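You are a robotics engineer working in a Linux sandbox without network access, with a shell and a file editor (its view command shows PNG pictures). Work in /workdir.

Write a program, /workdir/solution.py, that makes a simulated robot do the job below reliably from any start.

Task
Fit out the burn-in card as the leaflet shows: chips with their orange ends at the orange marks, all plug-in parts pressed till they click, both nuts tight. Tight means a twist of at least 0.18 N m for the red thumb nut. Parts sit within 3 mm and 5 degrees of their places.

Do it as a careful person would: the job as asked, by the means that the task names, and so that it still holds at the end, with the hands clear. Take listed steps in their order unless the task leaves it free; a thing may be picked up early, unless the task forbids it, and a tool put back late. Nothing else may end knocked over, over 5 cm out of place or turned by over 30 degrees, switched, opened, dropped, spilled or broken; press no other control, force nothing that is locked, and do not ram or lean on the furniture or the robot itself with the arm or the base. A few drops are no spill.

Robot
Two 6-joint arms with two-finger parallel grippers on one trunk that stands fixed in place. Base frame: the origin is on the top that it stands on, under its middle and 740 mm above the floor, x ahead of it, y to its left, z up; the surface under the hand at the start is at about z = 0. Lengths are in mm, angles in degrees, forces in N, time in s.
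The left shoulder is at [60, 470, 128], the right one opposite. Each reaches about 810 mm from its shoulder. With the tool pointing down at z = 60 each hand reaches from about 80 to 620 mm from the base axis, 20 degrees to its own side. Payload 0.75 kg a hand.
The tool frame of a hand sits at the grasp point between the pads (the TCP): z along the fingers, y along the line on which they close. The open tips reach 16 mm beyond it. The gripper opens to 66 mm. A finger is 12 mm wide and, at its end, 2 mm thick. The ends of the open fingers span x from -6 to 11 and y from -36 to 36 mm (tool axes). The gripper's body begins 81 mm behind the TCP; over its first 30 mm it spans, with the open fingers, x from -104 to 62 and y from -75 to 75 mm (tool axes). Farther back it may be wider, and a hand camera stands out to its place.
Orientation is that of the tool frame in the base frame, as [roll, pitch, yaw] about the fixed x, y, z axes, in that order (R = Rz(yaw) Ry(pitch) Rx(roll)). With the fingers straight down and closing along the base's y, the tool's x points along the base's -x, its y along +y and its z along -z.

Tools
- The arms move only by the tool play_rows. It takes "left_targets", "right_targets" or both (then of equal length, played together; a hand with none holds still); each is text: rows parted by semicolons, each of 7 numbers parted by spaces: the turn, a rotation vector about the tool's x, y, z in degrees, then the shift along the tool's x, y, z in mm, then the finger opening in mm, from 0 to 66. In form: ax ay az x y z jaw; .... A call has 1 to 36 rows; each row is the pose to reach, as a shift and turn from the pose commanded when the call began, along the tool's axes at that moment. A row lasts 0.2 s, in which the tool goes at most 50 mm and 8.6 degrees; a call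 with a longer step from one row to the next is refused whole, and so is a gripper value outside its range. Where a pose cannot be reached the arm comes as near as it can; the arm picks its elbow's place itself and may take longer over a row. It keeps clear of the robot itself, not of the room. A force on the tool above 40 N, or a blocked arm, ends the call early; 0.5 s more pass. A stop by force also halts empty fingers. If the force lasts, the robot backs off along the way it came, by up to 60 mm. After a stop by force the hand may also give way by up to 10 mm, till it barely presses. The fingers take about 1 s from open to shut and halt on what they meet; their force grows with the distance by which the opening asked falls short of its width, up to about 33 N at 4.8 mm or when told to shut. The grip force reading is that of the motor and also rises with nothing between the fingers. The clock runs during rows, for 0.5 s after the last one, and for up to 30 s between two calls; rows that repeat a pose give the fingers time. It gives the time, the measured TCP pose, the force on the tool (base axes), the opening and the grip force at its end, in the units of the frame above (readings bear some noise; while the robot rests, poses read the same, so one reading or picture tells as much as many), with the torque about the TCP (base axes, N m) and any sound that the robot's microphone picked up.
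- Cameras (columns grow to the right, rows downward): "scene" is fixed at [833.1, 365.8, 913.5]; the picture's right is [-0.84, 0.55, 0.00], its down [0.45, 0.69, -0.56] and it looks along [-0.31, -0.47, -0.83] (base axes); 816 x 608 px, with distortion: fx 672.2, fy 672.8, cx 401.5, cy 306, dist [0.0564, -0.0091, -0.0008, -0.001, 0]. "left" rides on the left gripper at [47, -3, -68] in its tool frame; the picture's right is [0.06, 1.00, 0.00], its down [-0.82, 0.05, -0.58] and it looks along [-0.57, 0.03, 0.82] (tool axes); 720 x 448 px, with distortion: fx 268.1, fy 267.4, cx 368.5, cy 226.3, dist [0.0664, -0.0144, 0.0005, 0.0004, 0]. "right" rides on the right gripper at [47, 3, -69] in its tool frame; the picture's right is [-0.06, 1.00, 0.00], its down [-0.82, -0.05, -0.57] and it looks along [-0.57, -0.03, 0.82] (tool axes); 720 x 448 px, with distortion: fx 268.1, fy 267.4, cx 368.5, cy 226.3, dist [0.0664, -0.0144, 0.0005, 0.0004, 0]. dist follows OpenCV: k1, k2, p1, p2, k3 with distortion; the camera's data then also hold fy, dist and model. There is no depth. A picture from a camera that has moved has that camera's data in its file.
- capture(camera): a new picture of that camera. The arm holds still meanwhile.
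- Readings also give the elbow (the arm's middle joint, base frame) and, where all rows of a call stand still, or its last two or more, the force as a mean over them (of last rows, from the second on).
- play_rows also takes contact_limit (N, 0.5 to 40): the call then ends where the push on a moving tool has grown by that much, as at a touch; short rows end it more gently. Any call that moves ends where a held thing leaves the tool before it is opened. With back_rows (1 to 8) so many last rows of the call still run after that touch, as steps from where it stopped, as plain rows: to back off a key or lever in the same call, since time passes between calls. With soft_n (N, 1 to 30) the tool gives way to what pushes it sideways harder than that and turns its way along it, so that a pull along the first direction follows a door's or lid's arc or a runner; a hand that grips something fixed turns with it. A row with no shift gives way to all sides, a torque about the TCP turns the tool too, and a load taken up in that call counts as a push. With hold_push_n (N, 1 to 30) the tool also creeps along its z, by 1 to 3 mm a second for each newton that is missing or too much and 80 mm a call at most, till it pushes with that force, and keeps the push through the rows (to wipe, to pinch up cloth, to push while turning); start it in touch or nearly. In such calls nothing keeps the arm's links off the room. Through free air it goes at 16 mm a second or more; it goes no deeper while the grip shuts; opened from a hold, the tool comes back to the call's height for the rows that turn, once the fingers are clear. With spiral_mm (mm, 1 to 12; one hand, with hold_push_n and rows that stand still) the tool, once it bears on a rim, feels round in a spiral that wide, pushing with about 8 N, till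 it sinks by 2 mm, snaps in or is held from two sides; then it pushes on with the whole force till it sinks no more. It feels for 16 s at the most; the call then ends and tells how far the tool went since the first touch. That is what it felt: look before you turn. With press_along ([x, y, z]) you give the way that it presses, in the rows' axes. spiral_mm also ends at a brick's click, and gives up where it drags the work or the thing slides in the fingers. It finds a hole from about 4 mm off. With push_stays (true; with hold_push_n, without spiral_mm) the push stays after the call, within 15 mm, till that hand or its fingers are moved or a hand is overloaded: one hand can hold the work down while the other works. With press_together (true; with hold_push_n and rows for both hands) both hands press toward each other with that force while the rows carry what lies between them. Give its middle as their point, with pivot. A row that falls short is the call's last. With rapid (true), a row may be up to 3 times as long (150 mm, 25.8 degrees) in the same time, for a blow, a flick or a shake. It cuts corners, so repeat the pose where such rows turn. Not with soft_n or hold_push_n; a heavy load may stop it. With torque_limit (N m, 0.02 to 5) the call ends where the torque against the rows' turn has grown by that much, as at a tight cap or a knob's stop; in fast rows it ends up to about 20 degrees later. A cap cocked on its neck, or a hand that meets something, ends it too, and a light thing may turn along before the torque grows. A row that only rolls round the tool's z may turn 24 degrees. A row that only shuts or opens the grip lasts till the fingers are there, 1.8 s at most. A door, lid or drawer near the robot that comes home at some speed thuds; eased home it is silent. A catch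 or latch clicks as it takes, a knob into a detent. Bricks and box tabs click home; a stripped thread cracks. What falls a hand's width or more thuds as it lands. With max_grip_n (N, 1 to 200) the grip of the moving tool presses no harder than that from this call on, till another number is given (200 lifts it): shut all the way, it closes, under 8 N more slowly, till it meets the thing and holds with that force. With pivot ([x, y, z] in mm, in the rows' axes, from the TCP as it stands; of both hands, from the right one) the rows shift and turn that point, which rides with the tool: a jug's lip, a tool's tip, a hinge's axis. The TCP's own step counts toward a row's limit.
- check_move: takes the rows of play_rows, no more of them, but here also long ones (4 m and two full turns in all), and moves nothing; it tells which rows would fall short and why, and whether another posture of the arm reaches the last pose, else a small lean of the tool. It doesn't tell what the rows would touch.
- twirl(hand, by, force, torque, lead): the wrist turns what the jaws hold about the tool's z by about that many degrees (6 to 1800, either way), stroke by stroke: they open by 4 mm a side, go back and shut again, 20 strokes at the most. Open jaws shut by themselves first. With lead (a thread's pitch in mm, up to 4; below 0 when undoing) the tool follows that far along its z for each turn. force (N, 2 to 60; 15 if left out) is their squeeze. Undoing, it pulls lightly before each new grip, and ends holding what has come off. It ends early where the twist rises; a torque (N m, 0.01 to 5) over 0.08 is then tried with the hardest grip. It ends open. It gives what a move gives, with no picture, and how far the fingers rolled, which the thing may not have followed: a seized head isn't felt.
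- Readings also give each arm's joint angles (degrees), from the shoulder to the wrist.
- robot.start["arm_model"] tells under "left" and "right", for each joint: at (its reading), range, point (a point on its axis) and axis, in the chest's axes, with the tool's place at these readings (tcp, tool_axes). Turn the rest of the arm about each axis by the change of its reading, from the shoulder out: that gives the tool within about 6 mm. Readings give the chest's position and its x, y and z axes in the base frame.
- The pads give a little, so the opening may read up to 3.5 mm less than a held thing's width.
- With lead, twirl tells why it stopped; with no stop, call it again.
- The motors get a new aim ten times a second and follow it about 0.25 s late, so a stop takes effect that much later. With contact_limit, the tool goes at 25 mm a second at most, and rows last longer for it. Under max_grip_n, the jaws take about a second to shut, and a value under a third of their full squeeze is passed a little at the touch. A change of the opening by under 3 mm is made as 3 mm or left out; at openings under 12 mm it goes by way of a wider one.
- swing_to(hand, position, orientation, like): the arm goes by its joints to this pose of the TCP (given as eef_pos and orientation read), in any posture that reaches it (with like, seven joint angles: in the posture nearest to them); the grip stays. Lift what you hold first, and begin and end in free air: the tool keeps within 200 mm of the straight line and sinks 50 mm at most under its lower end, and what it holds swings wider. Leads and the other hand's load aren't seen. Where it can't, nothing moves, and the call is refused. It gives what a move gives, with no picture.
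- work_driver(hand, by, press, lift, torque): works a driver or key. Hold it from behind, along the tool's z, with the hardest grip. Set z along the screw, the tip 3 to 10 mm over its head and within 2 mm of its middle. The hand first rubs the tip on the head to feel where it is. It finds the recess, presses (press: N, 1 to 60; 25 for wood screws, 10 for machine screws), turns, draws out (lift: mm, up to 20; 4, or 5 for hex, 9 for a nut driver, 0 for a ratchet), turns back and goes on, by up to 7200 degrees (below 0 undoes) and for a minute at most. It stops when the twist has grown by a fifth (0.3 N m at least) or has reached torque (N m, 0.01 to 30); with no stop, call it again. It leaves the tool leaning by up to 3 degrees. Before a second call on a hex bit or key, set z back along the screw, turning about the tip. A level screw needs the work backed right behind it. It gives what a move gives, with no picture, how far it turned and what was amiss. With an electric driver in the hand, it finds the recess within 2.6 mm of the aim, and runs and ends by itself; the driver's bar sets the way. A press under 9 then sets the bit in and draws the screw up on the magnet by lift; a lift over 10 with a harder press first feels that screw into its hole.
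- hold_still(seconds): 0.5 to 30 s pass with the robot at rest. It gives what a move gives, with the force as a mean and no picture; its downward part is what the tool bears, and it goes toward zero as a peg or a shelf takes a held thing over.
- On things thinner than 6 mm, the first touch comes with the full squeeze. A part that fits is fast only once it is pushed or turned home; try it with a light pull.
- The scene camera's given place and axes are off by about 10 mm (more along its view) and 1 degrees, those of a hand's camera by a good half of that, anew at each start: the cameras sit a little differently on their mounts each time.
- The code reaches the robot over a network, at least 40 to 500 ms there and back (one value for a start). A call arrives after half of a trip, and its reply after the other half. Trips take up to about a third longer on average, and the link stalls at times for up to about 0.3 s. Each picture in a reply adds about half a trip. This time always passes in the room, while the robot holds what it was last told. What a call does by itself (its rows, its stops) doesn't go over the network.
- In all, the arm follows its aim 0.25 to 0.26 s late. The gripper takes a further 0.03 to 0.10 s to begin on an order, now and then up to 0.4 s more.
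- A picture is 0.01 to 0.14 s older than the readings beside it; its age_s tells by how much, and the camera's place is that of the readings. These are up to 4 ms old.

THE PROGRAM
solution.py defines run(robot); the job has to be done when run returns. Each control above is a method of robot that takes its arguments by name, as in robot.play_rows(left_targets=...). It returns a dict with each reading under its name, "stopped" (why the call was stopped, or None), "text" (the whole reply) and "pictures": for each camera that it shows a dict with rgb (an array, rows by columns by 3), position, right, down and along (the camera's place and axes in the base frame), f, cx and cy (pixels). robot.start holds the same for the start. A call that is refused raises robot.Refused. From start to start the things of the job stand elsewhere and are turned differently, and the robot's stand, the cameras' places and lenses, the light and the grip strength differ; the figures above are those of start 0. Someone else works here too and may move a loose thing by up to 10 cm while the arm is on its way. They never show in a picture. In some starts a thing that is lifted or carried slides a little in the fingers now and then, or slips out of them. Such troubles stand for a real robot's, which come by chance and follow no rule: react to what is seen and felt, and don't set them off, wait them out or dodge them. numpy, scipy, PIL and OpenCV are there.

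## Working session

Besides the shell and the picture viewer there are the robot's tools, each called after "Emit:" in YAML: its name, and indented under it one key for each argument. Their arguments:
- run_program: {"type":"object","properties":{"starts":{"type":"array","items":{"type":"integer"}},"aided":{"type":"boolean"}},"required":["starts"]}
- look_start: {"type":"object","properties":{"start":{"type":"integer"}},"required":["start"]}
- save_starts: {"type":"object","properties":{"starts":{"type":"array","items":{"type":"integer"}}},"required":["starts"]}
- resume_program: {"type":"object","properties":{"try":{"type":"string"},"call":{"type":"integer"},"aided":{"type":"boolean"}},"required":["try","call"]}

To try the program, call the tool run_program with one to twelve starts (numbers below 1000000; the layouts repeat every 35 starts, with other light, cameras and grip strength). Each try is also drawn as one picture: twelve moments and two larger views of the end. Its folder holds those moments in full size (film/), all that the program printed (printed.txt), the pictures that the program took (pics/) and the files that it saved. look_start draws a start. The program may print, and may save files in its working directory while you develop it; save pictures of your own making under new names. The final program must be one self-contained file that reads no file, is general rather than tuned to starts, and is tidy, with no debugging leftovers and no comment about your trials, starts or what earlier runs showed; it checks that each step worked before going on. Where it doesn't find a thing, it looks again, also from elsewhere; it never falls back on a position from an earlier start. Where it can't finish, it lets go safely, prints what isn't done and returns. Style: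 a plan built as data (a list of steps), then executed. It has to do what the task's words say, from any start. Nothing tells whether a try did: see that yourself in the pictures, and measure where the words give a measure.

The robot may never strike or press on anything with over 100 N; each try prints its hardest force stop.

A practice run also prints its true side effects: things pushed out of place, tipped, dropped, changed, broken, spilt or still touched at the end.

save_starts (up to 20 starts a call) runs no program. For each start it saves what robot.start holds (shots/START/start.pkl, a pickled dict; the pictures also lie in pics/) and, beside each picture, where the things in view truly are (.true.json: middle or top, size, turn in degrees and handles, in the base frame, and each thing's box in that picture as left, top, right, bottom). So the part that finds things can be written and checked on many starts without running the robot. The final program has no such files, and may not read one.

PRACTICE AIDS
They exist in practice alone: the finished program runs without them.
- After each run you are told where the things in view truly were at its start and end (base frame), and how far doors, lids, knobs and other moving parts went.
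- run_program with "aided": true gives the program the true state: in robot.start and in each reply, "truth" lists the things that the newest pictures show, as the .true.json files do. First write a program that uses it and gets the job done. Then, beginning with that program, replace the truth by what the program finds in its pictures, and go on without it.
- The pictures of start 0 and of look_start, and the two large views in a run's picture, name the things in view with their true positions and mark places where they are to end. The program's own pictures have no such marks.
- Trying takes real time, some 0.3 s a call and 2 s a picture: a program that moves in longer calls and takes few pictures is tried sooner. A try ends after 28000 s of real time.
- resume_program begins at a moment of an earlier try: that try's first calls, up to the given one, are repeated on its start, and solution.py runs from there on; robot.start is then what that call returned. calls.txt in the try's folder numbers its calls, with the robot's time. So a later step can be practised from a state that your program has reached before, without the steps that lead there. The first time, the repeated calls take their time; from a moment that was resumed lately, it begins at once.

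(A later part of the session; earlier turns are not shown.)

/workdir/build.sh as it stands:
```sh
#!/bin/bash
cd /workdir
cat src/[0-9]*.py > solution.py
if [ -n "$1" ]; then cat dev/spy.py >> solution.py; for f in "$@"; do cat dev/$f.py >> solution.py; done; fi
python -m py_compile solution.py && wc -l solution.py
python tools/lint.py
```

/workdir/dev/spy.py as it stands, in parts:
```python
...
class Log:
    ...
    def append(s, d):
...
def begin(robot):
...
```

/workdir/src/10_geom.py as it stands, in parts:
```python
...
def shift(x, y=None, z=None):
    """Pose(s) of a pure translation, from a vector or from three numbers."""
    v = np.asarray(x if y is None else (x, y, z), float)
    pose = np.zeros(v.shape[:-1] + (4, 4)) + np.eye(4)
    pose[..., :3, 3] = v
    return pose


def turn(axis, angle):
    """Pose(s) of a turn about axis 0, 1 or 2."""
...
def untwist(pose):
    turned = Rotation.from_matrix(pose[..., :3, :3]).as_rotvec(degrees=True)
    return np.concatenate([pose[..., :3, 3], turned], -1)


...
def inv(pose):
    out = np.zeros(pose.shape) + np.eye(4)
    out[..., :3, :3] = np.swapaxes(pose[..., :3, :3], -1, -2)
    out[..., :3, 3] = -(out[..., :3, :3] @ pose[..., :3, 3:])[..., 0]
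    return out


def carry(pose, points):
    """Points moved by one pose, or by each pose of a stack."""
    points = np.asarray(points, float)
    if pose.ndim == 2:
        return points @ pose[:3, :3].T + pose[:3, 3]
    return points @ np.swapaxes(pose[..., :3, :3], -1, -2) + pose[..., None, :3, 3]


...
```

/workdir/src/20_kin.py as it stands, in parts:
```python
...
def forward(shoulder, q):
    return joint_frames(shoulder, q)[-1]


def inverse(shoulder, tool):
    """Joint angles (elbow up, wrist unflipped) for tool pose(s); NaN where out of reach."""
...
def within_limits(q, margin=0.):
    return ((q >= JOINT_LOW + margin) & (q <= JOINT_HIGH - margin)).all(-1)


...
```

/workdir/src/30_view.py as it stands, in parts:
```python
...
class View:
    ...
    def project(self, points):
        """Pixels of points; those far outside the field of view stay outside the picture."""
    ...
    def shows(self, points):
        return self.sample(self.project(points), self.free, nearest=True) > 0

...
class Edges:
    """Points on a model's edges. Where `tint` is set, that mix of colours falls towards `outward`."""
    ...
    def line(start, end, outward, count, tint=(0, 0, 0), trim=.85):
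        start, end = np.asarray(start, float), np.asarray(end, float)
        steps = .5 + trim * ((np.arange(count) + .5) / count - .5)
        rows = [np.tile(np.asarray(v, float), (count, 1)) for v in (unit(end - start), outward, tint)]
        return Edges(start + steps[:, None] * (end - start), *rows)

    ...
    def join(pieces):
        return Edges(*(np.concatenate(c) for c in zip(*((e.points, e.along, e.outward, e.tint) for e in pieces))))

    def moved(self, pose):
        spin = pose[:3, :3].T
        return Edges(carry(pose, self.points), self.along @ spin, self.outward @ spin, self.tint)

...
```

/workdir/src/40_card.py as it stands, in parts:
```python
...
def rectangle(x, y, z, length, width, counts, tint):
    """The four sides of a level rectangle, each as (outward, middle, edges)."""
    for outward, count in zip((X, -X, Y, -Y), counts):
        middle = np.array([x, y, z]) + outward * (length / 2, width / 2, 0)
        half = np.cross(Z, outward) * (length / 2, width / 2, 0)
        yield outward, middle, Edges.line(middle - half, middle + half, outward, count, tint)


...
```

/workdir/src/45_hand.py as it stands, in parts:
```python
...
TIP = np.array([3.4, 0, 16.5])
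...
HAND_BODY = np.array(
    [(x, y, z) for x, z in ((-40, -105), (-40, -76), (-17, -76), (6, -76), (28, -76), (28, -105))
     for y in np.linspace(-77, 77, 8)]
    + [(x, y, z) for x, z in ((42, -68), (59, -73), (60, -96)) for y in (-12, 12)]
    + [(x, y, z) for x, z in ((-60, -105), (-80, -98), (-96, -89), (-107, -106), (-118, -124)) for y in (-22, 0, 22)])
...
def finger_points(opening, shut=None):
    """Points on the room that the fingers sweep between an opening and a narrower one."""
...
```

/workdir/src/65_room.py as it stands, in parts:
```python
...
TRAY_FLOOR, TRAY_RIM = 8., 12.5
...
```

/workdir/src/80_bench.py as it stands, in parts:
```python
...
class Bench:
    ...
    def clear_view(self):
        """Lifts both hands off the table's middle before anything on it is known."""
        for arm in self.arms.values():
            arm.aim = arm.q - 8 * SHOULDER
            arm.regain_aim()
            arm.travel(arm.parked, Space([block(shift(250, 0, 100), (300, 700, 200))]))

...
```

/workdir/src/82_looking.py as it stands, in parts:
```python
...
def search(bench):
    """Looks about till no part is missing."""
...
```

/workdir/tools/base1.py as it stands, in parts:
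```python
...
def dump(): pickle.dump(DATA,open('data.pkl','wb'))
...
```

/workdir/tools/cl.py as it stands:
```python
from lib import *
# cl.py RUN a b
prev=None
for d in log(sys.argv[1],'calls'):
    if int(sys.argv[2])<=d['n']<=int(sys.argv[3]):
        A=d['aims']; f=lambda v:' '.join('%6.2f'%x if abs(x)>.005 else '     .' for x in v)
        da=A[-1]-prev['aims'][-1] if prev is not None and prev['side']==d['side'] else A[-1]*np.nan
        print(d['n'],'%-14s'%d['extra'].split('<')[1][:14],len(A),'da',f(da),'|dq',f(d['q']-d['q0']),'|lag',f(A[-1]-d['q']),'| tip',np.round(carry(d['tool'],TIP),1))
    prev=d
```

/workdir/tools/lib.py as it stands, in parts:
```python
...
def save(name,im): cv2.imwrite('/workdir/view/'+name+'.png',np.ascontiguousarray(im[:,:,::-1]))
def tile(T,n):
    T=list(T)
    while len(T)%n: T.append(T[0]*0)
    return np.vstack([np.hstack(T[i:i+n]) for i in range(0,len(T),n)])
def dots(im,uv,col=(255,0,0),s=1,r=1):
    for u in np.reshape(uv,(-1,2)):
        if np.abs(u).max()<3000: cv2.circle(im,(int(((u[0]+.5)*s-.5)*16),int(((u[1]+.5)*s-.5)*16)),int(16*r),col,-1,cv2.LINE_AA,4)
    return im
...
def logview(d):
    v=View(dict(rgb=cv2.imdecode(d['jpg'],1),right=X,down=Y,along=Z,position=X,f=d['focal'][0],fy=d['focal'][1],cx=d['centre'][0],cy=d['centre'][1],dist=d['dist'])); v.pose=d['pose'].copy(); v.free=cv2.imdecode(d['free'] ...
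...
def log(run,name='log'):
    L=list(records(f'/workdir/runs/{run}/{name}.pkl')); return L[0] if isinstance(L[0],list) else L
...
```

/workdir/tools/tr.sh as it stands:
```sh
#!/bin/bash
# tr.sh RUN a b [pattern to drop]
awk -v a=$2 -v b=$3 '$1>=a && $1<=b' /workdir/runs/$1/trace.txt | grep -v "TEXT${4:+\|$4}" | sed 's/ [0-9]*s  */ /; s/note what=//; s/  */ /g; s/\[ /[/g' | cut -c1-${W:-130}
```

```bash
cd /workdir/tools; cat > trayv.py <<'E'
from lib import *
run=sys.argv[1]; A=log(run); room=[d for d in A if d.get('tag')=='room'][0]; V={d['n']:d for d in A if d.get('tag')=='view'}
T=[]
for n in map(int,sys.argv[2].split(',')):
    k=min(V,key=lambda k:abs(k-n)); v=logview(V[k]); im=v.rgb.copy()
    for pose,size in room['trays']:
        e=Edges.join([e for _,_,e in rectangle(0,0,TRAY_RIM,*size,[40]*4,(-1,0,1))]).moved(pose); P=e.points[v.shows(e.points)]
        dots(im,v.project(P),(255,0,0),1,1)
    cv2.putText(im,str(k),(5,20),0,.6,(255,255,0),2); T.append(im)
save('a',tile(T,2))
print([k for k in V if k<110])
E
python trayv.py 026_start30 188,190,50,54; sed -n '1,188p' ../src/30_view.py
```

```text
[9, 11, 13, 16, 18, 20, 22, 24, 26, 31, 33, 35, 37, 40, 42, 44, 46, 48, 50, 52, 54, 56, 61, 63, 65, 67, 69, 71, 76, 78, 80, 102, 105]

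# ---------------------------------------------------------------- pictures and edges


def ramp(value, low, high):
    return np.clip((value - low) / (high - low), 0, 1)


def colour_maps(rgb):
    """How much each pixel looks like each colour, from 0 to 100. The beige table sets the white balance."""
    logs = np.log(rgb + 8)
    u, v = logs[..., 0] - logs[..., 1], logs[..., 2] - logs[..., 1]
    table = (np.abs(u - .02) < .08) & (np.abs(v + .13) < .08) & (rgb[..., 1] > 130)
    if table.sum() > 5000:
        u, v = u - np.median(u[table]) + .02, v - np.median(v[table]) - .13
    hue, strength, light = np.degrees(np.arctan2(v, u)), np.hypot(u, v), rgb.max(2)
    bluish = (v + .13 - u + .02) / .63  # 0 on the table, 1 on a tray
    plain = ramp(np.abs(u + v + .08), .2, .12) * ramp(bluish, .1, .2) * ramp(bluish, .8, .62)
    dark = cv2.morphologyEx(ramp(light, 90, 55) * ramp(strength, .65, .45), cv2.MORPH_CLOSE, np.ones((5, 5)))
    tan = ramp(v, -.17, -.21) * ramp(u, -.04, .01) * ramp(np.abs(hue + 62), 30, 22)
    shaded = ramp(light, 135, 105) * ramp(bluish, .35, .22) * ramp(u, -.25, -.15)
    maps = {"red": ramp(strength, .2, .45) * ramp(np.abs(hue), 36, 24),
            "orange": ramp(strength, .35, .6) * ramp(np.abs(hue + 54), 22, 15),
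            "yellow": ramp(strength, .3, .55) * ramp(np.abs(hue + 87), 19, 12),
            "blue": ramp(v, .32, .48) * ramp(v + .5 * u, .14, .24) * ramp(u, 0, -.15),
            "drab": np.maximum(dark, plain),
            "table": ramp(np.hypot(u - .02, v + .13), .11, .07) * ramp(light, 90, 120),
            "dark": ramp(light, 130, 90),
            "tan": tan,
            "chip": cv2.morphologyEx(np.maximum(tan, shaded), cv2.MORPH_CLOSE, np.ones((5, 5)))}
    return {name: (100 * value).astype(np.uint8) for name, value in maps.items()}


class View:
    """A picture with its lens and the best known pose of its camera."""

    def __init__(self, picture):
        self.rgb = np.ascontiguousarray(picture["rgb"][..., :3])
        self.smooth = cv2.GaussianBlur(self.rgb.astype(np.float32), (0, 0), .7)
        self.free = np.ones(self.rgb.shape[:2], np.uint8)
        self.pose = frame(picture["right"], picture["down"], picture["along"], picture["position"])
        self.focal = np.array([picture["f"], picture.get("fy", picture["f"])], float)
        self.centre = np.array([picture["cx"], picture["cy"]], float)
        self.dist = np.array(picture.get("dist", np.zeros(5)), float)
        self.q = self.opening = None  # of the arm that carries the camera
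        self.colours = {}

    @property
    def eye(self):
        return self.pose[:3, 3]

    def project(self, points):
        """Pixels of points; those far outside the field of view stay outside the picture."""
        local = carry(inv(self.pose), points)
        plane = local[..., :2] / np.maximum(local[..., 2:], 1e-3)
        x, y = plane[..., 0], plane[..., 1]
        k1, k2, p1, p2, k3 = self.dist
        r2 = np.minimum(x * x + y * y, 3.)
        x, y = np.clip(x, -1.7, 1.7), np.clip(y, -1.7, 1.7)
        skew = np.stack([2 * p1 * x * y + p2 * (r2 + 2 * x * x), p1 * (r2 + 2 * y * y) + 2 * p2 * x * y], -1)
        bent = plane * (1 + r2 * (k1 + r2 * (k2 + r2 * k3)))[..., None] + skew
        return np.clip(bent * self.focal + self.centre, -2e4, 2e4)

    def rays(self, pixels):
        plane = (np.asarray(pixels, float) - self.centre) / self.focal
        plane = cv2.undistortPoints(plane.reshape(-1, 1, 2), np.eye(3), self.dist).reshape(plane.shape)
        return np.concatenate([plane, np.ones(plane.shape[:-1] + (1,))], -1) @ self.pose[:3, :3].T

    def at_height(self, pixels, z):
        rays = self.rays(pixels)
        return self.eye + rays * ((z - self.eye[2]) / np.minimum(rays[..., 2:], -1e-3))

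    def sample(self, pixels, image=None, nearest=False):
        image = self.smooth if image is None else image
        grid = np.asarray(pixels, np.float32)
        flat = grid.reshape(-1, grid.shape[-2] if grid.ndim > 1 else 1, 2)
        out = cv2.remap(image, flat, None, cv2.INTER_NEAREST if nearest else cv2.INTER_LINEAR)
        return out.reshape(grid.shape[:-1] + image.shape[2:])

    def shows(self, points):
        return self.sample(self.project(points), self.free, nearest=True) > 0

    def unmasked(self, pose):
        view = copy.copy(self)
        view.pose, view.free = pose, np.ones_like(self.free)
        return view

    def without(self, solids, margin=0):
        """The same picture with the pixels of these solids left out, and so many more around them."""
        view = copy.copy(self)
        view.free = self.free.copy()
        for solid in solids:
            if (outline := self.outline(solid)) is not None:
                cv2.fillConvexPoly(view.free, outline, 0, shift=4)
                cv2.polylines(view.free, [outline], True, 0, 2 * margin + 1, shift=4)
        return view

    def likeness(self, colour):
        if not self.colours:
            self.colours.update(colour_maps(self.smooth))
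        return self.colours[colour]

    def tinted(self, colour):
        """The same picture in grey, bright where it has that colour."""
        view = copy.copy(self)
        view.smooth = cv2.cvtColor(self.likeness(colour), cv2.COLOR_GRAY2RGB).astype(np.float32)
        return view

    def outline(self, solid):
        """The outline of as much of a solid as lies before the camera, in sixteenths of a pixel; or None."""
        depths = carry(inv(self.pose), solid)[:, 2] - 10
        ahead = depths > 0
        shares = depths[ahead, None] / (depths[ahead, None] - depths[~ahead])
        cuts = solid[ahead, None] + shares[..., None] * (solid[~ahead] - solid[ahead, None])
        points = np.vstack([solid[ahead], cuts.reshape(-1, 3)])
        return cv2.convexHull(np.round(self.project(points) * 16).astype(np.int32)) if ahead.any() else None


@dataclass
class Edges:
    """Points on a model's edges. Where `tint` is set, that mix of colours falls towards `outward`."""
    points: np.ndarray
    along: np.ndarray
    outward: np.ndarray
    tint: np.ndarray

    @staticmethod
    def line(start, end, outward, count, tint=(0, 0, 0), trim=.85):
        start, end = np.asarray(start, float), np.asarray(end, float)
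        steps = .5 + trim * ((np.arange(count) + .5) / count - .5)
        rows = [np.tile(np.asarray(v, float), (count, 1)) for v in (unit(end - start), outward, tint)]
        return Edges(start + steps[:, None] * (end - start), *rows)

    @staticmethod
    def join(pieces):
        return Edges(*(np.concatenate(c) for c in zip(*((e.points, e.along, e.outward, e.tint) for e in pieces))))

    def moved(self, pose):
        spin = pose[:3, :3].T
        return Edges(carry(pose, self.points), self.along @ spin, self.outward @ spin, self.tint)

    def only(self, keep):
        return Edges(self.points[keep], self.along[keep], self.outward[keep], self.tint[keep])


def seek_edges(view, edges, radius):
    """Searches across each edge point. Gives image normals, offsets in pixels, strengths and visibility."""
    pixels = view.project(edges.points)
    along = unit(view.project(edges.points + .3 * edges.along) - pixels)
    normal = along[:, ::-1] * (-1, 1)
    normal *= np.where(((view.project(edges.points + .3 * edges.outward) - pixels) * normal).sum(1) < 0, -1, 1)[:, None]
    steps = np.arange(-radius - 1, radius + 1.01, .5)
    across = pixels[:, None] + normal[:, None] * steps[:, None]
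    profile = sum(view.sample(across + k * along[:, None]) for k in (-1.5, 0, 1.5)) / 3
    free = view.sample(across, view.free, nearest=True) > 0
    fall = profile[:, :-2] - profile[:, 2:]
    response = np.where(edges.tint.any(1)[:, None], (fall * edges.tint[:, None]).sum(2), np.linalg.norm(fall, axis=2))
    before, peak, after = response[:, :-2], response[:, 1:-1], response[:, 2:]
    steps = steps[2:-2]
    score = np.where((peak >= before) & (peak >= after) & free[:, :-4] & free[:, 4:], peak, 0)
    best = np.arange(len(pixels)), (score * np.exp(-.5 * (steps / radius) ** 2)).argmax(1)
    curve = np.minimum(before[best] - 2 * peak[best] + after[best], -1e-6)
    found = steps[best[1]] + np.clip(.25 * (before[best] - after[best]) / curve, -.5, .5)
    middle = len(steps) // 2 + 2
    return normal, found, score[best], free[:, middle - 2:middle + 3].all(1)


def edge_support(view, edges, moves):
    """How clearly a picture shows each edge point after each move: up to 1, and about 0 in clutter or out of sight."""
    pixels = view.project(carry(moves, edges.points))
    along = 1.6 * unit(view.project(carry(moves, edges.points + .3 * edges.along)) - pixels)
    across, lengthwise = (np.linalg.norm(view.sample(pixels + step) - view.sample(pixels - step), axis=-1)
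                          for step in (along[..., ::-1] * (-1, 1), along))
    return (across - lengthwise) / (across + lengthwise + 12) * view.sample(pixels, view.free, nearest=True)


@dataclass
class Fit:
    pose: np.ndarray
    information: np.ndarray
    hits: int
    seen: int

    @property
    def share(self):
        return self.hits / max(self.seen, 1)
```

View /workdir/view/a.png

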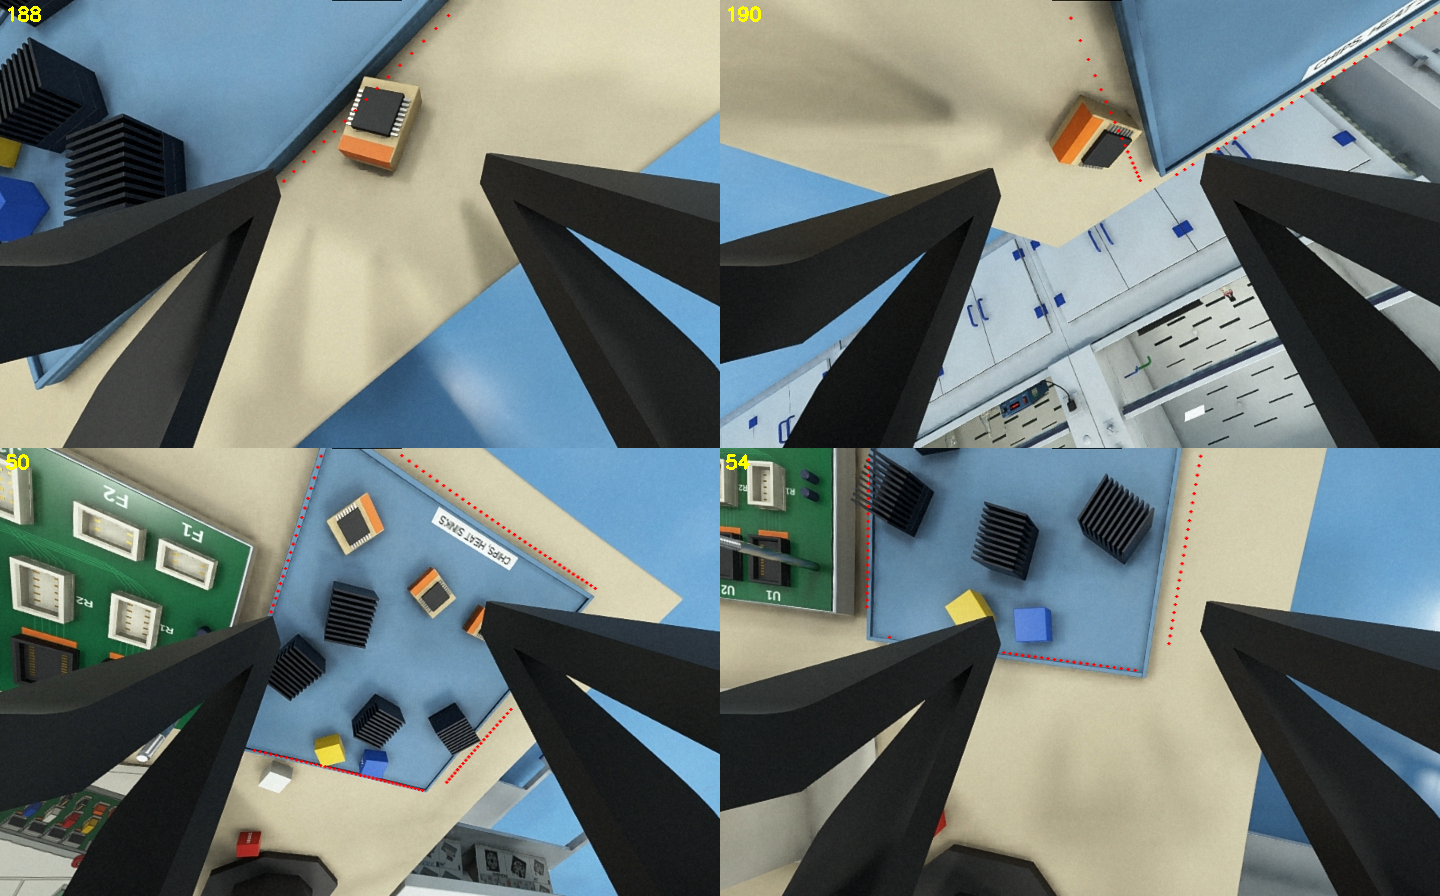

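```bash
cd /workdir/tools; W=170 ./tr.sh 026_start36 1590 1745 "refit\|label" | head -50; python cl.py 026_start36 1606 1630 | cut -c1-170
```

```text
1593 touch below=0.8 error=[-0.3 0.2 -0.8 -0.1 0.1 -0. ]
1595 hold [0.1 0.2 0.4 -0.3 2.1 0.3] [0.1 0.2 0.4 -0.3 2.1 0.2] [(34, 35), (34, 36)]
1595 touch below=3.0 corner=2.5 error=[-0.3 0.1 -3. 0.1 -0.1 -0.1] clicked=False
1596 press force=14 strayed=[0.2 -0.1 -3.3] read=[-1.4 -0.3 14.4] clicked=True
1596 pressed left=1.4 clicked=True
1599 == white load module at R3
1609 move white load module [232. -397.8 8.8] z [-1. -0. -0.] right w28 [-0. -6. 0.] 0>0 c3.4 [387. -343. 16.8]
1628 pick error=[14. -9.4 28. -2.8 -7. -1.9] depth=14.9
1628 MISHAP the fingers met something beside the white load module
1628 == recover
1629 == white load module at R3
1639 move white load module [231.9 -398. 8.8] z [-1. 0. -0.] right w28 [3. 3. 0.] 15>15 c3.7 [387. -343. 16.8]
1658 pick error=[11.9 -9.5 30.4 -3.7 -7.9 1.9] depth=13.1
1658 MISHAP the fingers met something beside the white load module
1658 == recover
1659 == white load module at R3
1667 move white load module [232.2 -397.8 8.8] z [-1. -0. -0.] right w28 [0. -3. 0.] 30>30 c3.9 [387. -343. 16.8]
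1686 pick error=[10.2 -6.8 31.6 -2.7 -6.4 -0.7] depth=14.3
1686 MISHAP the fingers met something beside the white load module
1686 == recover
1687 == white load module at R3
1697 move white load module [232. -397.9 8.8] z [-1. 0. -0.] right w28 [3. 3. 0.] 30>30 c4.1 [387. -343. 16.8]
1716 pick error=[13.6 -7.7 35.7 -4.1 -8.8 -0.8] depth=14.3
1716 MISHAP the fingers met something beside the white load module
1716 == recover
1717 == blue load module at R4
1723 move blue load module [345.7 -386. 16.8] z [-0.8 0.5 -0. ] right w28 [-0. -2. 0.] 0>0 c4.3 [376. -344. 16.8]
1742 pick error=[9.4 -10.4 28.2 -3.4 -5.2 -1.1] depth=10.9
1742 MISHAP the fingers met something beside the blue load module
1742 == recover
1743 == blue load module at R4
1606 drop_follow    18 da  77.74  12.45 -28.55 -43.61   5.35 147.85 |dq  78.70  15.11 -28.51 -46.56   5.23 151.15 |lag  -0.87   1.56  -0.69   2.55  -0.11  -2.83 | tip [ 2
1608 drop_follow    13 da -39.16 -45.44  41.48  38.38 -37.63 -91.43 |dq -38.66 -47.59  40.99  38.55 -38.98 -92.20 |lag  -1.37   3.71  -0.20   2.38   1.24  -2.05 | tip [ 2
1610 drop_follow    12 da  32.16  11.51 -12.95 -32.51   4.91 105.79 |dq  33.38  13.00 -12.36 -34.67   6.21 108.66 |lag  -2.60   2.22  -0.80   4.55  -0.05  -4.92 | tip [ 2
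1612 drop_follow    4 da  -0.14  -0.35   5.00   0.08 -11.73   0.38 |dq  -0.04  -0.28   4.22  -1.59 -11.33   1.93 |lag  -2.70   2.15  -0.01   6.22  -0.45  -6.47 | tip [ 25
1613 drop_follow    3 da  -0.25   0.93   0.07   0.20  -0.10  -0.25 |dq  -0.82   0.86   0.22   0.67  -0.31  -1.24 |lag  -2.13   2.21  -0.16   5.74  -0.24  -5.49 | tip [ 25
1614 drop_follow    2 da  -0.19  -0.06  -0.86      .   0.51  -0.13 |dq   0.03   0.08  -0.32  -0.41   0.36   0.76 |lag  -2.35   2.08  -0.71   6.15  -0.08  -6.38 | tip [ 25
1615 step           4 da      .   1.80      .      .      .      . |dq  -0.07   1.72  -0.12   0.20   0.05  -0.31 |lag  -2.28   2.16  -0.59   5.95  -0.13  -6.07 | tip [ 24
1616 step           3 da      .   0.16      .      .      .      . |dq   0.02   0.03  -0.03      .      .   0.01 |lag  -2.29   2.29  -0.56   5.95  -0.13  -6.08 | tip [ 24
1617 step           3 da      .   0.03      .      .      .      . |dq  -0.01   0.02  -0.02      .  -0.01  -0.01 |lag  -2.28   2.30  -0.55   5.95  -0.12  -6.08 | tip [ 25
1618 step           3 da      .   0.02      .      .      .      . |dq  -0.01   0.02  -0.02      .  -0.01  -0.01 |lag  -2.27   2.30  -0.53   5.95  -0.12  -6.07 | tip [ 25
1619 step           3 da      .   0.02      .      .      .      . |dq  -0.02   0.02  -0.01   0.01  -0.01  -0.03 |lag  -2.26   2.30  -0.52   5.94  -0.11  -6.04 | tip [ 25
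1620 step           3 da      .   0.02      .      .      .      . |dq  -0.07  -0.02   0.02   0.11  -0.04  -0.12 |lag  -2.19   2.34  -0.54   5.83  -0.07  -5.92 | tip [ 25
1621 step           3 da      .  -0.02      .      .      .      . |dq   0.07   0.06      .  -0.11  -0.01   0.13 |lag  -2.26   2.25  -0.54   5.94  -0.06  -6.04 | tip [ 25
1622 step           3 da      .   0.01      .      .      .      . |dq  -0.02   0.09      .  -0.01  -0.09  -0.01 |lag  -2.24   2.17  -0.54   5.95   0.03  -6.04 | tip [ 25
1623 step           2 da      .      .      .  -2.07   2.41   3.12 |dq  -0.15   0.15      .  -1.80   2.66   2.63 |lag  -2.09   2.02  -0.54   5.68  -0.22  -5.54 | tip [ 24
1624 step           2 da      .      .      .   0.01  -0.52   0.04 |dq  -0.03      .  -0.02   0.04  -0.34  -0.03 |lag  -2.05   2.01  -0.52   5.64  -0.40  -5.47 | tip [ 24
1625 step           2 da      .      .      .   0.08      .  -0.11 |dq   0.03  -0.03   0.01  -0.05  -0.06   0.06 |lag  -2.09   2.04  -0.52   5.76  -0.33  -5.64 | tip [ 24
1626 step           2 da      .      .      .  -0.04      .   0.06 |dq   0.01   0.03  -0.05      .   0.02      . |lag  -2.10   2.01  -0.48   5.72  -0.35  -5.59 | tip [ 24
1627 step           2 da      .      .      .      .      .      . |dq   0.03   0.04  -0.08      .   0.04   0.02 |lag  -2.12   1.98  -0.40   5.72  -0.39  -5.61 | tip [ 24
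1628 step           3 da      .  -0.99      .      .      .      . |dq  -0.06  -0.30      .   0.34  -0.15  -0.27 |lag  -2.06   1.28  -0.40   5.38  -0.24  -5.34 | tip [ 24
1629 drop_follow    7 da   1.33  -7.56  -5.52  -3.89  11.03   3.25 |dq   2.28  -7.58  -5.13  -3.60  10.93   3.39 |lag  -3.01   1.30  -0.78   5.08  -0.14  -5.48 | tip [ 25
1630 drop_follow    11 da -14.24  16.55  -7.37  17.23  10.54  37.92 |dq -15.36  14.71  -7.39  19.06   9.60  35.74 |lag  -1.89   3.14  -0.76   3.25   0.80  -3.30 | tip [ 2
```

```bash
cd /workdir/tools; cat drift.py; python - <<'E'
from lib import *
import re
C=log('026_start36','calls'); last=0
print(C[0].keys())
for d in C:
    if 1380<d['n']<1612 and d['side']=='right':
        lag=d['aim']-d['q']; m=np.abs(lag[[0,3,5]]).max()
        if abs(m-last)>.7: print(d['n'],lag.round(1),d['q'].round(0))
        last=m
E
awk '$1>=1380 && $1<=1612' ../runs/026_start36/trace.txt | grep TEXT | cut -c1-250 | head
```

```text
from lib import *
a=Arm.__new__(Arm); a.lags=Arm.LAGS.copy()
for run in sorted(glob.glob('/workdir/runs/'+sys.argv[1]+'*')):
    run=os.path.basename(run); out=[]; E=[]
    for d in log(run,'calls'):
        if 'travel' in d['extra'] or 'approach' in d['extra'].split('<')[1:3] and d['extra'].startswith('follow'):
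            lag=d['aims'][-1]-d['q']; ex=lag-lag.clip(a.lag(d['q'],False),a.lag(d['q'],True)); E.append(np.abs(ex))
            if np.abs(ex).max()>1.6: out.append((d['n'],d['side'][0],np.round(ex,1).tolist(),np.round(d['q']).tolist()))
    print(run,np.percentile(E,95,axis=0),len(out))
    for o in out[:5]: print('    ',*o)
dict_keys(['side', 'q0', 'q', 'aims', 'force', 'torque', 'width', 'extra', 'tool', 'n'])
1559 2408s TEXT play_rows ['heard: snap']
1596 2466s TEXT play_rows ['heard: snap']Traceback (most recent call last):
  File "<stdin>", line 7, in <module>
KeyError: 'aim'
```

```bash
cd /workdir/tools; python drift.py 026; python cl.py 026_start36 1596 1606 | cut -c1-260; grep -n "TEXT" ../dev/spy.py | cut -c1-400
```

```text
026_start30 [0.27 0.41 0.67 0.31 0.51 0.47] 1
     8 l [0.0, 0.0, 1.8, -0.2, -1.0, 0.0] [-48.0, 48.0, 31.0, -24.0, 77.0, -72.0]
026_start31 [0.1  0.23 0.29 0.41 0.41 0.27] 0
026_start32 [0.13 0.22 0.36 0.35 0.39 0.34] 0
026_start33 [0.23 0.36 0.64 0.37 0.49 0.42] 2
     60 l [0.0, 0.0, 1.7, -0.1, -0.8, 0.5] [-6.0, 48.0, 31.0, -34.0, 102.0, -105.0]
     260 r [0.0, 0.0, -1.8, -0.1, 0.7, 0.0] [4.0, 47.0, 46.0, -16.0, 88.0, 93.0]
026_start34 [0.16 0.26 0.37 0.34 0.37 0.31] 0
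026_start36 [1.45 3.53 0.35 3.76 0.98 3.51] 63
     25 l [0.0, 0.8, -1.7, 0.0, 0.9, 0.4] [-66.0, 50.0, 36.0, 28.0, 80.0, -115.0]
     1602 r [0.0, 3.4, 0.1, 0.2, 0.0, 0.0] [-40.0, -7.0, 151.0, 45.0, 67.0, 30.0]
     1604 r [0.0, 4.3, 0.0, -0.2, -0.0, 0.3] [-53.0, -3.0, 144.0, 39.0, 82.0, -55.0]
     1606 r [-0.7, 1.8, 0.0, 2.4, 0.0, -2.7] [26.0, 12.0, 116.0, -7.0, 87.0, 96.0]
     1608 r [-1.2, 3.8, 0.0, 2.2, 1.0, -1.9] [-13.0, -36.0, 157.0, 31.0, 48.0, 4.0]
026_start38 [0.14 0.28 0.37 0.31 0.42 0.27] 0
026_start40 [0.14 0.36 0.53 0.37 0.41 0.34] 1
     21 l [0.0, 1.1, -2.3, 0.0, 0.9, 0.1] [-64.0, 51.0, 34.0, 19.0, 62.0, -155.0]
026_start58 [0.16 0.33 0.53 0.34 0.39 0.32] 0
026_start59 [0.2  0.33 0.58 0.34 0.48 0.39] 5
     10 l [0.0, 1.0, -2.1, 0.0, 0.8, 0.0] [-67.0, 40.0, 33.0, 15.0, 83.0, -120.0]
     17 l [-0.1, 0.9, -2.0, 0.0, 1.0, 0.0] [-65.0, 45.0, 35.0, 27.0, 75.0, 135.0]
     60 l [0.0, 1.0, -2.3, -0.5, 1.2, -0.6] [-6.0, 47.0, 34.0, -27.0, 101.0, -103.0]
     258 l [0.2, 1.0, -2.0, 0.0, 0.7, 0.1] [-63.0, 52.0, 37.0, 5.0, 90.0, -3.0]
     349 l [0.0, 0.9, -1.6, -0.0, 0.8, 0.0] [-54.0, 54.0, 33.0, -4.0, 80.0, -143.0]
026_start62 [0.16 0.32 0.41 0.42 0.43 0.4 ] 0
026_start84 [0.16 0.35 0.53 0.33 0.44 0.37] 2
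     215 r [0.0, 0.8, -1.6, 0.0, 1.0, 0.0] [-3.0, 53.0, 34.0, 6.0, 98.0, -121.0]
     1433 r [-0.2, 0.2, 1.3, 4.3, -4.3, -8.2] [-21.0, -13.0, 156.0, 51.0, 59.0, 40.0]
1596 press          3 da  -0.03   0.47   0.83  -0.07  -0.54  -0.05 |dq  -0.14   0.11   0.51   0.38  -0.71  -0.12 |lag   0.07   1.17   0.42  -0.58   0.83   0.04 | tip [460.  -86.9  36.2]
1597 relax          3 da   0.01  -2.49  -0.98   0.67  -0.87   0.03 |dq  -0.02  -0.08   0.10   0.09  -0.07  -0.06 |lag   0.10  -1.25  -0.66      .   0.03   0.13 | tip [459.9 -86.8  36.5]
1598 let_go         1 da      .      .      .      .      .      . |dq   0.05      .   0.16  -0.08  -0.49   0.05 |lag   0.05  -1.25  -0.82   0.08   0.52   0.08 | tip [460.6 -86.2  35.8]
1599 drop_follow    6 da   0.02  -2.75  -4.05  -0.63   5.28   1.44 |dq   0.04  -2.04  -3.53  -0.42   5.26   1.28 |lag   0.03  -1.95  -1.34  -0.14   0.55   0.24 | tip [460.3 -86.1  72.7]
1600 drop_follow    12 da -32.89 -26.30  59.24  -1.75  12.32 -49.76 |dq -32.85 -28.38  57.96  -1.83  12.70 -49.48 |lag  -0.02   0.12  -0.06  -0.06   0.17  -0.05 | tip [ 257.9 -405.5   46.4]
1602 drop_follow    9 da -43.95 -12.84  30.15  34.66 -15.08 -44.90 |dq -43.93 -16.07  29.98  34.22 -14.94 -44.96 |lag  -0.04   3.35   0.11   0.39   0.04   0.01 | tip [ 231.7 -436.8   44.4]
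1604 drop_follow    12 da -13.10   5.18  -7.31  -7.02  14.75 -84.36 |dq -13.22   4.30  -6.56  -6.24  15.03 -84.82 |lag   0.09   4.23  -0.65  -0.39  -0.23   0.47 | tip [ 212.5 -474.9   71.3]
1606 drop_follow    18 da  77.74  12.45 -28.55 -43.61   5.35 147.85 |dq  78.70  15.11 -28.51 -46.56   5.23 151.15 |lag  -0.87   1.56  -0.69   2.55  -0.11  -2.83 | tip [ 261.9 -387.1   52.6]
29:            if extra: trace("TEXT", name, extra)
```

```bash
cd /workdir; cat dev/spy.py | cut -c1-220; ls dev; cat tools/selfd.py
```

```text
# ================================================================ DEV
import os, pickle, sys, time, traceback
np.set_printoptions(precision=1, suppress=True, linewidth=200)
TRACE = open("trace.txt", "w", buffering=1)
def trace(*a): print("%d %.0fs" % (SPY.n, SPY.t), *a, file=TRACE)
class Log:
    def __init__(s, name): s.f = open(name, "wb")
    def append(s, d):
        d.setdefault("n", SPY.n); pickle.dump(d, s.f); s.f.flush(); t = d.get("tag")
        ln = lambda T: np.degrees(np.arccos(np.clip(-T[2, 2], -1, 1)))
        if t == "move":
            m = d["move"]; trace("move", d["kind"], d["pose"][:3, 3], "z", d["pose"][:3, 2], *(("NONE",) if m is None else (m[0], "w%d" % m[2], carry(m[1], TIP), "%.0f>%.0f c%.1f" % (ln(d["pose"] @ m[1]), ln(m[3] @ m[1])
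        elif t == "hold": trace("  hold", offset(d["was"], d["hold"]), offset(d["was"], d["slid"]), d["hits"])
        elif t == "refit": trace("  refit", d["kind"][:6], "n%d m%.2f tilt%.0f" % (d["count"], d["score"], d["tilt"]), d["pose"][:3, 3], "moved %.0f" % apart(d["was"], d["pose"])[0])
        elif t == "cardfit": trace("  card", offset(BENCH[0].card, d["pose"]), d["hits"], d["seen"])
        elif t in ("line", "touch", "press", "down", "off", "label", "note"): trace("  " + t, *["%s=%s" % (k, round(v, 1) if isinstance(v, float) else np.round(v * 100) if k == "contrast" else v) for k, v in d.items() if
class Spy:
    n = t = 0; truth = None
    def attach(s, robot):
        s.r = robot; s.start = robot.start; s.Refused = robot.Refused; s.truth = robot.start.get("truth")
    def __getattr__(s, name):
        def call(**k):
            r = getattr(s.r, name)(**k)
            s.n += 1
            s.last = r; s.truth = r.get("truth", s.truth); s.t = r.get("time", s.t)
            extra = [l for l in r["text"].split("\n") if l and not l.startswith(("left", "right", "time", "chest", "truth", "stops so far"))] if name != "capture" else []
            if extra: trace("TEXT", name, extra)
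            if r.get("stopped"): trace("STOP", name, r["stopped"])
            return r
        return call
SPY = Spy(); LOG = Log("log.pkl"); CALLS = Log("calls.pkl")
_play = Arm.play
def spy_play(self, aims, jaw=None, rest=0, **o):
    q0 = self.q.copy()
    try: return _play(self, aims, jaw, rest, **o)
    finally: CALLS.append(dict(side=self.side, q0=q0, q=self.q.copy(), aims=np.array(aims), force=self.force, torque=SPY.last.get(self.side + "_wrist_torque"), width=self.width, extra=sys._getframe(1).f_code.co_name + "<
Arm.play = spy_play
def keep(tag, view, **more):
    LOG.append(dict(tag=tag, jpg=cv2.imencode(".jpg", view.rgb, [cv2.IMWRITE_JPEG_QUALITY, 98, cv2.IMWRITE_JPEG_SAMPLING_FACTOR, cv2.IMWRITE_JPEG_SAMPLING_FACTOR_444])[1], pose=view.pose.copy(), free=cv2.imencode(".png",
_cap = Arm.capture
def spy_cap(self):
    q0 = self.q.copy(); v = _cap(self)
    keep("view", v, side=self.side, q=self.q.copy(), q0=q0, tool=self.tool, opening=v.opening, who=sys._getframe(1).f_code.co_name, who2=sys._getframe(2).f_code.co_name, who3=sys._getframe(3).f_code.co_name,
         parts=[(p.kind.name, p.pose.copy(), p.site) for p in BENCH[0].parts], held=self.part and (self.part.kind.name, self.grasped), truth=SPY.truth)
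    return v
Arm.capture = spy_cap
_scene = Bench.scene
def spy_scene(b):
    v = _scene(b); keep("scene", v, who=sys._getframe(1).f_code.co_name, parts=[(p.kind.name, p.pose.copy(), p.site) for p in b.parts], truth=SPY.truth); return v
Bench.scene = spy_scene
BENCH = []
_bear = Bench.take_bearings
def spy_bear(b):
    _bear(b); LOG.append(dict(tag="room", card=b.card, leaflet=b.leaflet, trays=b.trays, table=b.table, scene=b.scene_pose, fixtures=b.fixtures, truth=SPY.truth))
Bench.take_bearings = spy_bear
def state(b):
    part = lambda p: p and (p.kind.name, p.pose, p.oriented, p.site, p.seat, p.turned)
    return dict(n=SPY.n, parts=[part(p) for p in b.parts], active=b.active and b.active.side, bench={k: v for k, v in vars(b).items() if k not in ("robot", "arms", "parts", "active")},
                arms={s: dict(part=part(a.part), model=vars(a.model), rest={k: v for k, v in vars(a).items() if k not in ("robot", "part", "model")}) for s, a in b.arms.items()})
def restore(s, robot):
    K = {k.name: k for k in KINDS}; part = lambda p: p and Part(K[p[0]], *p[1:])
    b = Bench.__new__(Bench); vars(b).update(s["bench"], robot=robot, parts=[part(p) for p in s["parts"]], arms={})
    for side, d in s["arms"].items():
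        a = b.arms[side] = Arm.__new__(Arm); a.model = Calibration.__new__(Calibration); vars(a.model).update(d["model"]); vars(a).update(d["rest"], robot=robot, part=part(d["part"]))
    b.active = b.arms.get(s["active"]); return b
STATES = open("states.pkl", "wb")
def checkpoint(b, name): pickle.dump((name, state(b)), STATES); STATES.flush(); trace("==", name)
def records(path):
    with open(path, "rb") as f:
        while True:
            try: yield pickle.load(f)
            except EOFError: return
def begin(robot):
    SPY.attach(robot)
    if os.path.exists("/workdir/resume.txt") and robot.start["time"] > 0:
        name, n = open("/workdir/resume.txt").read().split()
        s = [s for _, s in records(f"/workdir/runs/{name}/states.pkl") if s["n"] == int(n)][-1]; b = restore(s, SPY); SPY.n = s["n"]
        LOG.append(dict(tag="room", card=b.card, leaflet=b.leaflet, trays=b.trays, table=b.table, scene=b.scene_pose, truth=None))
    else: b = Bench(SPY)
    BENCH.append(b); return b
e1.py
e2.py
e3.py
e4.py
full.py
ikx.py
n1.py
spy.py
survey.py
from lib import *
def dist(q):
    F=joint_frames(np.zeros(3),np.array(q,float)); P=carry(F[-1],np.vstack([HAND_BODY,finger_points(40)]))
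    r=np.hypot(P[:,0],P[:,1]); U=carry(inv(F[1]),P)
    zz=U[:,2].clip(0,300); du=np.sqrt(U[:,0]**2+U[:,1]**2+(U[:,2]-zz)**2)
    dc=np.hypot(r,np.maximum(P[:,2],0))
    k,j=du.argmin(),dc.argmin(); A=np.vstack([HAND_BODY,finger_points(40)])
    return du.min(),A[k],U[k],dc.min(),A[j],P[j]
if __name__=='__main__':
    for q in ([-20.97,-13.73,155.13,47.79,62.01,45.09],[-20.96,-13.48,156.18,50.89,58.23,39.12],[-20.93,-12.75,156.25,50.25,58.73,40.37],[-21.35,-11.82,157.46,54.92,53.93,31.43]):
        print(*dist(q))
    a=Arm.__new__(Arm); a.lags=Arm.LAGS.copy(); R=[]
    for run in sorted(glob.glob('/workdir/runs/02[2-5]*')):
        run=os.path.basename(run)
        for d in log(run,'calls'):
            if d['q'][2]>125:
                lag=d['aims'][-1]-d['q']; ex=lag-lag.clip(a.lag(d['q'],False),a.lag(d['q'],True)); D=dist(d['q']); R.append((D[0],D[3],np.abs(ex).max(),run,d['n'],d['q'],D[1],D[4]))
    for key in (0,1):
        seen=set()
        for r in sorted(R,key=lambda r:r[key]):
            if (r[3],r[4]//30) in seen: continue
            seen.add((r[3],r[4]//30)); print('%.0f %.0f ex %.1f'%r[:3],*r[3:6],r[6+key])
            if len(seen)>12: break
        print()
```

```bash
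cd /workdir; cat > dev/selfmap.py <<'E'
def run(robot):
    b = begin(robot); b.clear_view(); rng = np.random.default_rng(1); out = []
    for side in ("right", "left"):
        arm = b.arms[side]; k = 0
        while k < (420 if side == "right" else 60):
            az = rng.uniform(-50, 50); R = turn(2, rng.uniform(0, 360)) @ turn(1, 180 + rng.uniform(0, 60) * rng.choice([-1, 1]))
            rs = np.arange(300, 84, -6.); z = rng.choice([8., 8, 50, 100])
            T = shift(arm.shoulder * (1, 1, 0)) @ turn(2, az) @ shift(np.column_stack([rs, 0 * rs, z + 0 * rs])) @ R @ shift(-TIP)
            q = inverse(arm.shoulder, T); ok = within_limits(q, 1)
            if not ok[0] or ok.sum() < 12: continue
            n = len(ok) if ok.all() else ok.argmin(); T, q = T[:n], q[:n]
            if np.abs(q[0, 5]) > 165: continue
            moves = untwist(inv(forward(arm.shoulder, arm.aim)) @ T)
            rows = ";".join(" ".join(f"{v:.3f}" for v in (*m[3:], *m[:3], 40)) for m in moves)
            try: text = robot.check_move(**{side + "_targets": rows})["text"]
            except robot.Refused as e: text = "REFUSED " + str(e)
            out.append((side, q, rs[:n], text)); k += 1
    pickle.dump(out, open("selfmap.pkl", "wb")); print(out[0][3][:600])
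E
./build.sh selfmap
```

```text
2677 solution.py
undefined {} attrs {'ravel': 713}
unused ['checkpoint']
```

Emit:
run_program:
  starts: [30]
  aided: true

```text
start 30: the program ran to its end; ended at 241 s after 484 calls; force stops 0; side effects: none; picture: runs/027_start30/film.png
truly, at the start (base frame, mm): burn-in card middle [475.0, -170.0, 46.0], turned 90.0 degrees; heat sink middle [478.0, -554.0, 22.0], turned 150.0 degrees; heat sink middle [456.0, -465.0, 22.0], turned -101.0 degrees; heat sink middle [552.0, -388.0, 22.0], turned 101.0 degrees; heat sink middle [486.0, -362.0, 22.0], turned -114.0 degrees; clamp bar middle [380.0, 150.0, 21.0], turned 90.0 degrees; chip carrier middle [586.0, -619.0, 8.0], turned -62.0 degrees; chip carrier middle [594.0, -513.0, 16.0], turned 180.0 degrees; chip carrier middle [597.0, -447.0, 16.0], turned 159.0 degrees; chip carrier middle [614.0, -365.0, 16.0], turned 56.0 degrees; yellow load module middle [396.0, -435.0, 17.0], turned 51.0 degrees; red load module middle [189.0, -400.0, 9.0], turned -165.0 degrees; white load module middle [328.0, -393.0, 9.0], turned -13.0 degrees; blue load module middle [392.0, -493.0, 17.0], turned -86.0 degrees; orange fuse holder middle [525.0, 117.0, 15.0], turned 93.0 degrees; orange fuse holder middle [484.0, 88.0, 15.0], turned -76.0 degrees
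truly, at the end (base frame, mm): burn-in card middle [475.0, -170.0, 46.0], turned 90.0 degrees; heat sink middle [478.0, -554.0, 22.0], turned 150.0 degrees; heat sink middle [456.0, -465.0, 22.0], turned -101.0 degrees; heat sink middle [552.0, -388.0, 22.0], turned 101.0 degrees; heat sink middle [486.0, -362.0, 22.0], turned -114.0 degrees; clamp bar middle [380.0, 150.0, 21.0], turned 90.0 degrees; chip carrier middle [586.0, -619.0, 8.0], turned -62.0 degrees; chip carrier middle [594.0, -513.0, 16.0], turned 180.0 degrees; chip carrier middle [597.0, -447.0, 16.0], turned 159.0 degrees; chip carrier middle [614.0, -365.0, 16.0], turned 56.0 degrees; yellow load module middle [396.0, -435.0, 17.0], turned 51.0 degrees; red load module middle [189.0, -400.0, 9.0], turned -165.0 degrees; white load module middle [328.0, -393.0, 9.0], turned -13.0 degrees; blue load module middle [392.0, -493.0, 17.0], turned -86.0 degrees; orange fuse holder middle [525.0, 117.0, 15.0], turned 93.0 degrees; orange fuse holder middle [484.0, 88.0, 15.0], turned -76.0 degrees
every row is in reach
```

```bash
cd /workdir/tools; python - <<'E'
from lib import *
import re
O=pickle.load(open('/workdir/runs/027_start30/selfmap.pkl','rb'))
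C=collections.Counter(re.sub(r'[-\d.]+','#',o[3])[:260] for o in O)
for t,c in C.most_common(12): print(c,t)
for o in O:
    if 'itself' in o[3] or 'clear' in o[3]: print(o[2][-1],len(o[2]),o[3][:700]); break
E
```

```text
118 every row is in reach
30 right hand would fall short: row #, #, #, #, #, #, #, #, # (row #: the arm would meet the robot's body; short by # mm and # degrees; no clear posture reaches the last pose from here)
29 right hand would fall short: row #, #, #, #, #, #, #, # (row #: the arm would meet the robot's body; short by # mm and # degrees; no clear posture reaches the last pose from here)
28 right hand would fall short: row #, #, #, #, #, #, # (row #: the arm would meet the robot's body; short by # mm and # degrees; no clear posture reaches the last pose from here)
24 right hand would fall short: row #, #, #, #, #, # (row #: the arm would meet the robot's body; short by # mm and # degrees; no clear posture reaches the last pose from here)
24 right hand would fall short: row #, #, #, #, #, #, #, #, #, # (row #: the arm would meet the robot's body; short by # mm and # degrees; no clear posture reaches the last pose from here)
23 right hand would fall short: row #, #, #, #, # (row #: the arm would meet the robot's body; short by # mm and # degrees; no clear posture reaches the last pose from here)
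21 right hand would fall short: row #, #, #, # (row #: the arm would meet the robot's body; short by # mm and # degrees; no clear posture reaches the last pose from here)
14 right hand would fall short: row # (row #: the arm would meet the robot's body; short by # mm and # degrees; no clear posture reaches the last pose from here; it does with the tool turned by [#, #, #] degrees about the base axes)
13 right hand would fall short: row #, #, #, #, #, #, #, #, #, #, # (row #: the arm would meet the robot's body; short by # mm and # degrees; no clear posture reaches the last pose from here)
13 right hand would fall short: row #, # (row #: the arm would meet the robot's body; short by # mm and # degrees; no clear posture reaches the last pose from here; it does with the tool turned by [#, #, #] degrees about the base axes)
13 right hand would fall short: row #, #, # (row #: the arm would meet the robot's body; short by # mm and # degrees; no clear posture reaches the last pose from here)
90.0 36 right hand would fall short: row 32, 33, 34, 35, 36 (row 32: the arm would meet the robot's body; short by 8.0 mm and 0.0 degrees; no clear posture reaches the last pose from here)
```

```bash
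cd /workdir/tools; cat > selffit.py <<'E'
from lib import *
import re
O=pickle.load(open('/workdir/runs/027_start30/selfmap.pkl','rb'))
B=[];F=[]
for side,q,rs,t in O:
    m=re.search(r"short: row ([\d, ]+) \(row (\d+): ([^;]*); short by ([\d.]+)",t)
    if m and 'body' in m[3]:
        k=int(m[2])-1
        if k>0: B.append((q[k-1],q[k],side,float(m[4])))
    elif 'every' in t: F.append(q[-1])
print(len(B),len(F))
Q=np.array([(b[0]+b[1])/2 for b in B]); F=np.array(F)
A=np.vstack([HAND_BODY,finger_points(40)])
def pts(q): return carry(forward(np.array([0,0,128.]),q),A)
if __name__=='__main__':
    P=pts(Q); r=np.hypot(P[...,0],P[...,1]); nb=len(HAND_BODY)
    k=r[:,:nb].argmin(1); rb=r[:,:nb].min(1); zb=P[np.arange(len(P)),k,2]; kf=r[:,nb:].argmin(1)+nb; rf=r[:,nb:].min(1); zf=P[np.arange(len(P)),kf,2]
    im=np.full((600,1200,3),255,np.uint8)
    for i in range(len(P)):
        cv2.circle(im,(int(rb[i]*2.5),590-int(zb[i]*2)),2,(255,0,0),-1); cv2.circle(im,(600+int(rf[i]*2.5),590-int(zf[i]*2)),2,(255,0,0),-1)
    P=pts(F); r=np.hypot(P[...,0],P[...,1]); k=r[:,:nb].argmin(1); rb=r[:,:nb].min(1); zb=P[np.arange(len(P)),k,2]; kf=r[:,nb:].argmin(1)+nb; rf=r[:,nb:].min(1); zf=P[np.arange(len(P)),kf,2]
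    for i in range(len(P)):
        cv2.circle(im,(int(rb[i]*2.5),590-int(zb[i]*2)),2,(0,160,0),-1); cv2.circle(im,(600+int(rf[i]*2.5),590-int(zf[i]*2)),2,(0,160,0),-1)
    for x in range(0,240,20):
        for o in (0,600): cv2.line(im,(o+int(x*2.5),0),(o+int(x*2.5),600),(220,220,220)); cv2.putText(im,str(x),(o+int(x*2.5),598),0,.35,(0,0,0))
    for z in range(0,300,50): cv2.putText(im,str(z),(2,590-2*z),0,.35,(0,0,0))
    save('a',im)
E
python selffit.py
```

```text
343 118
```

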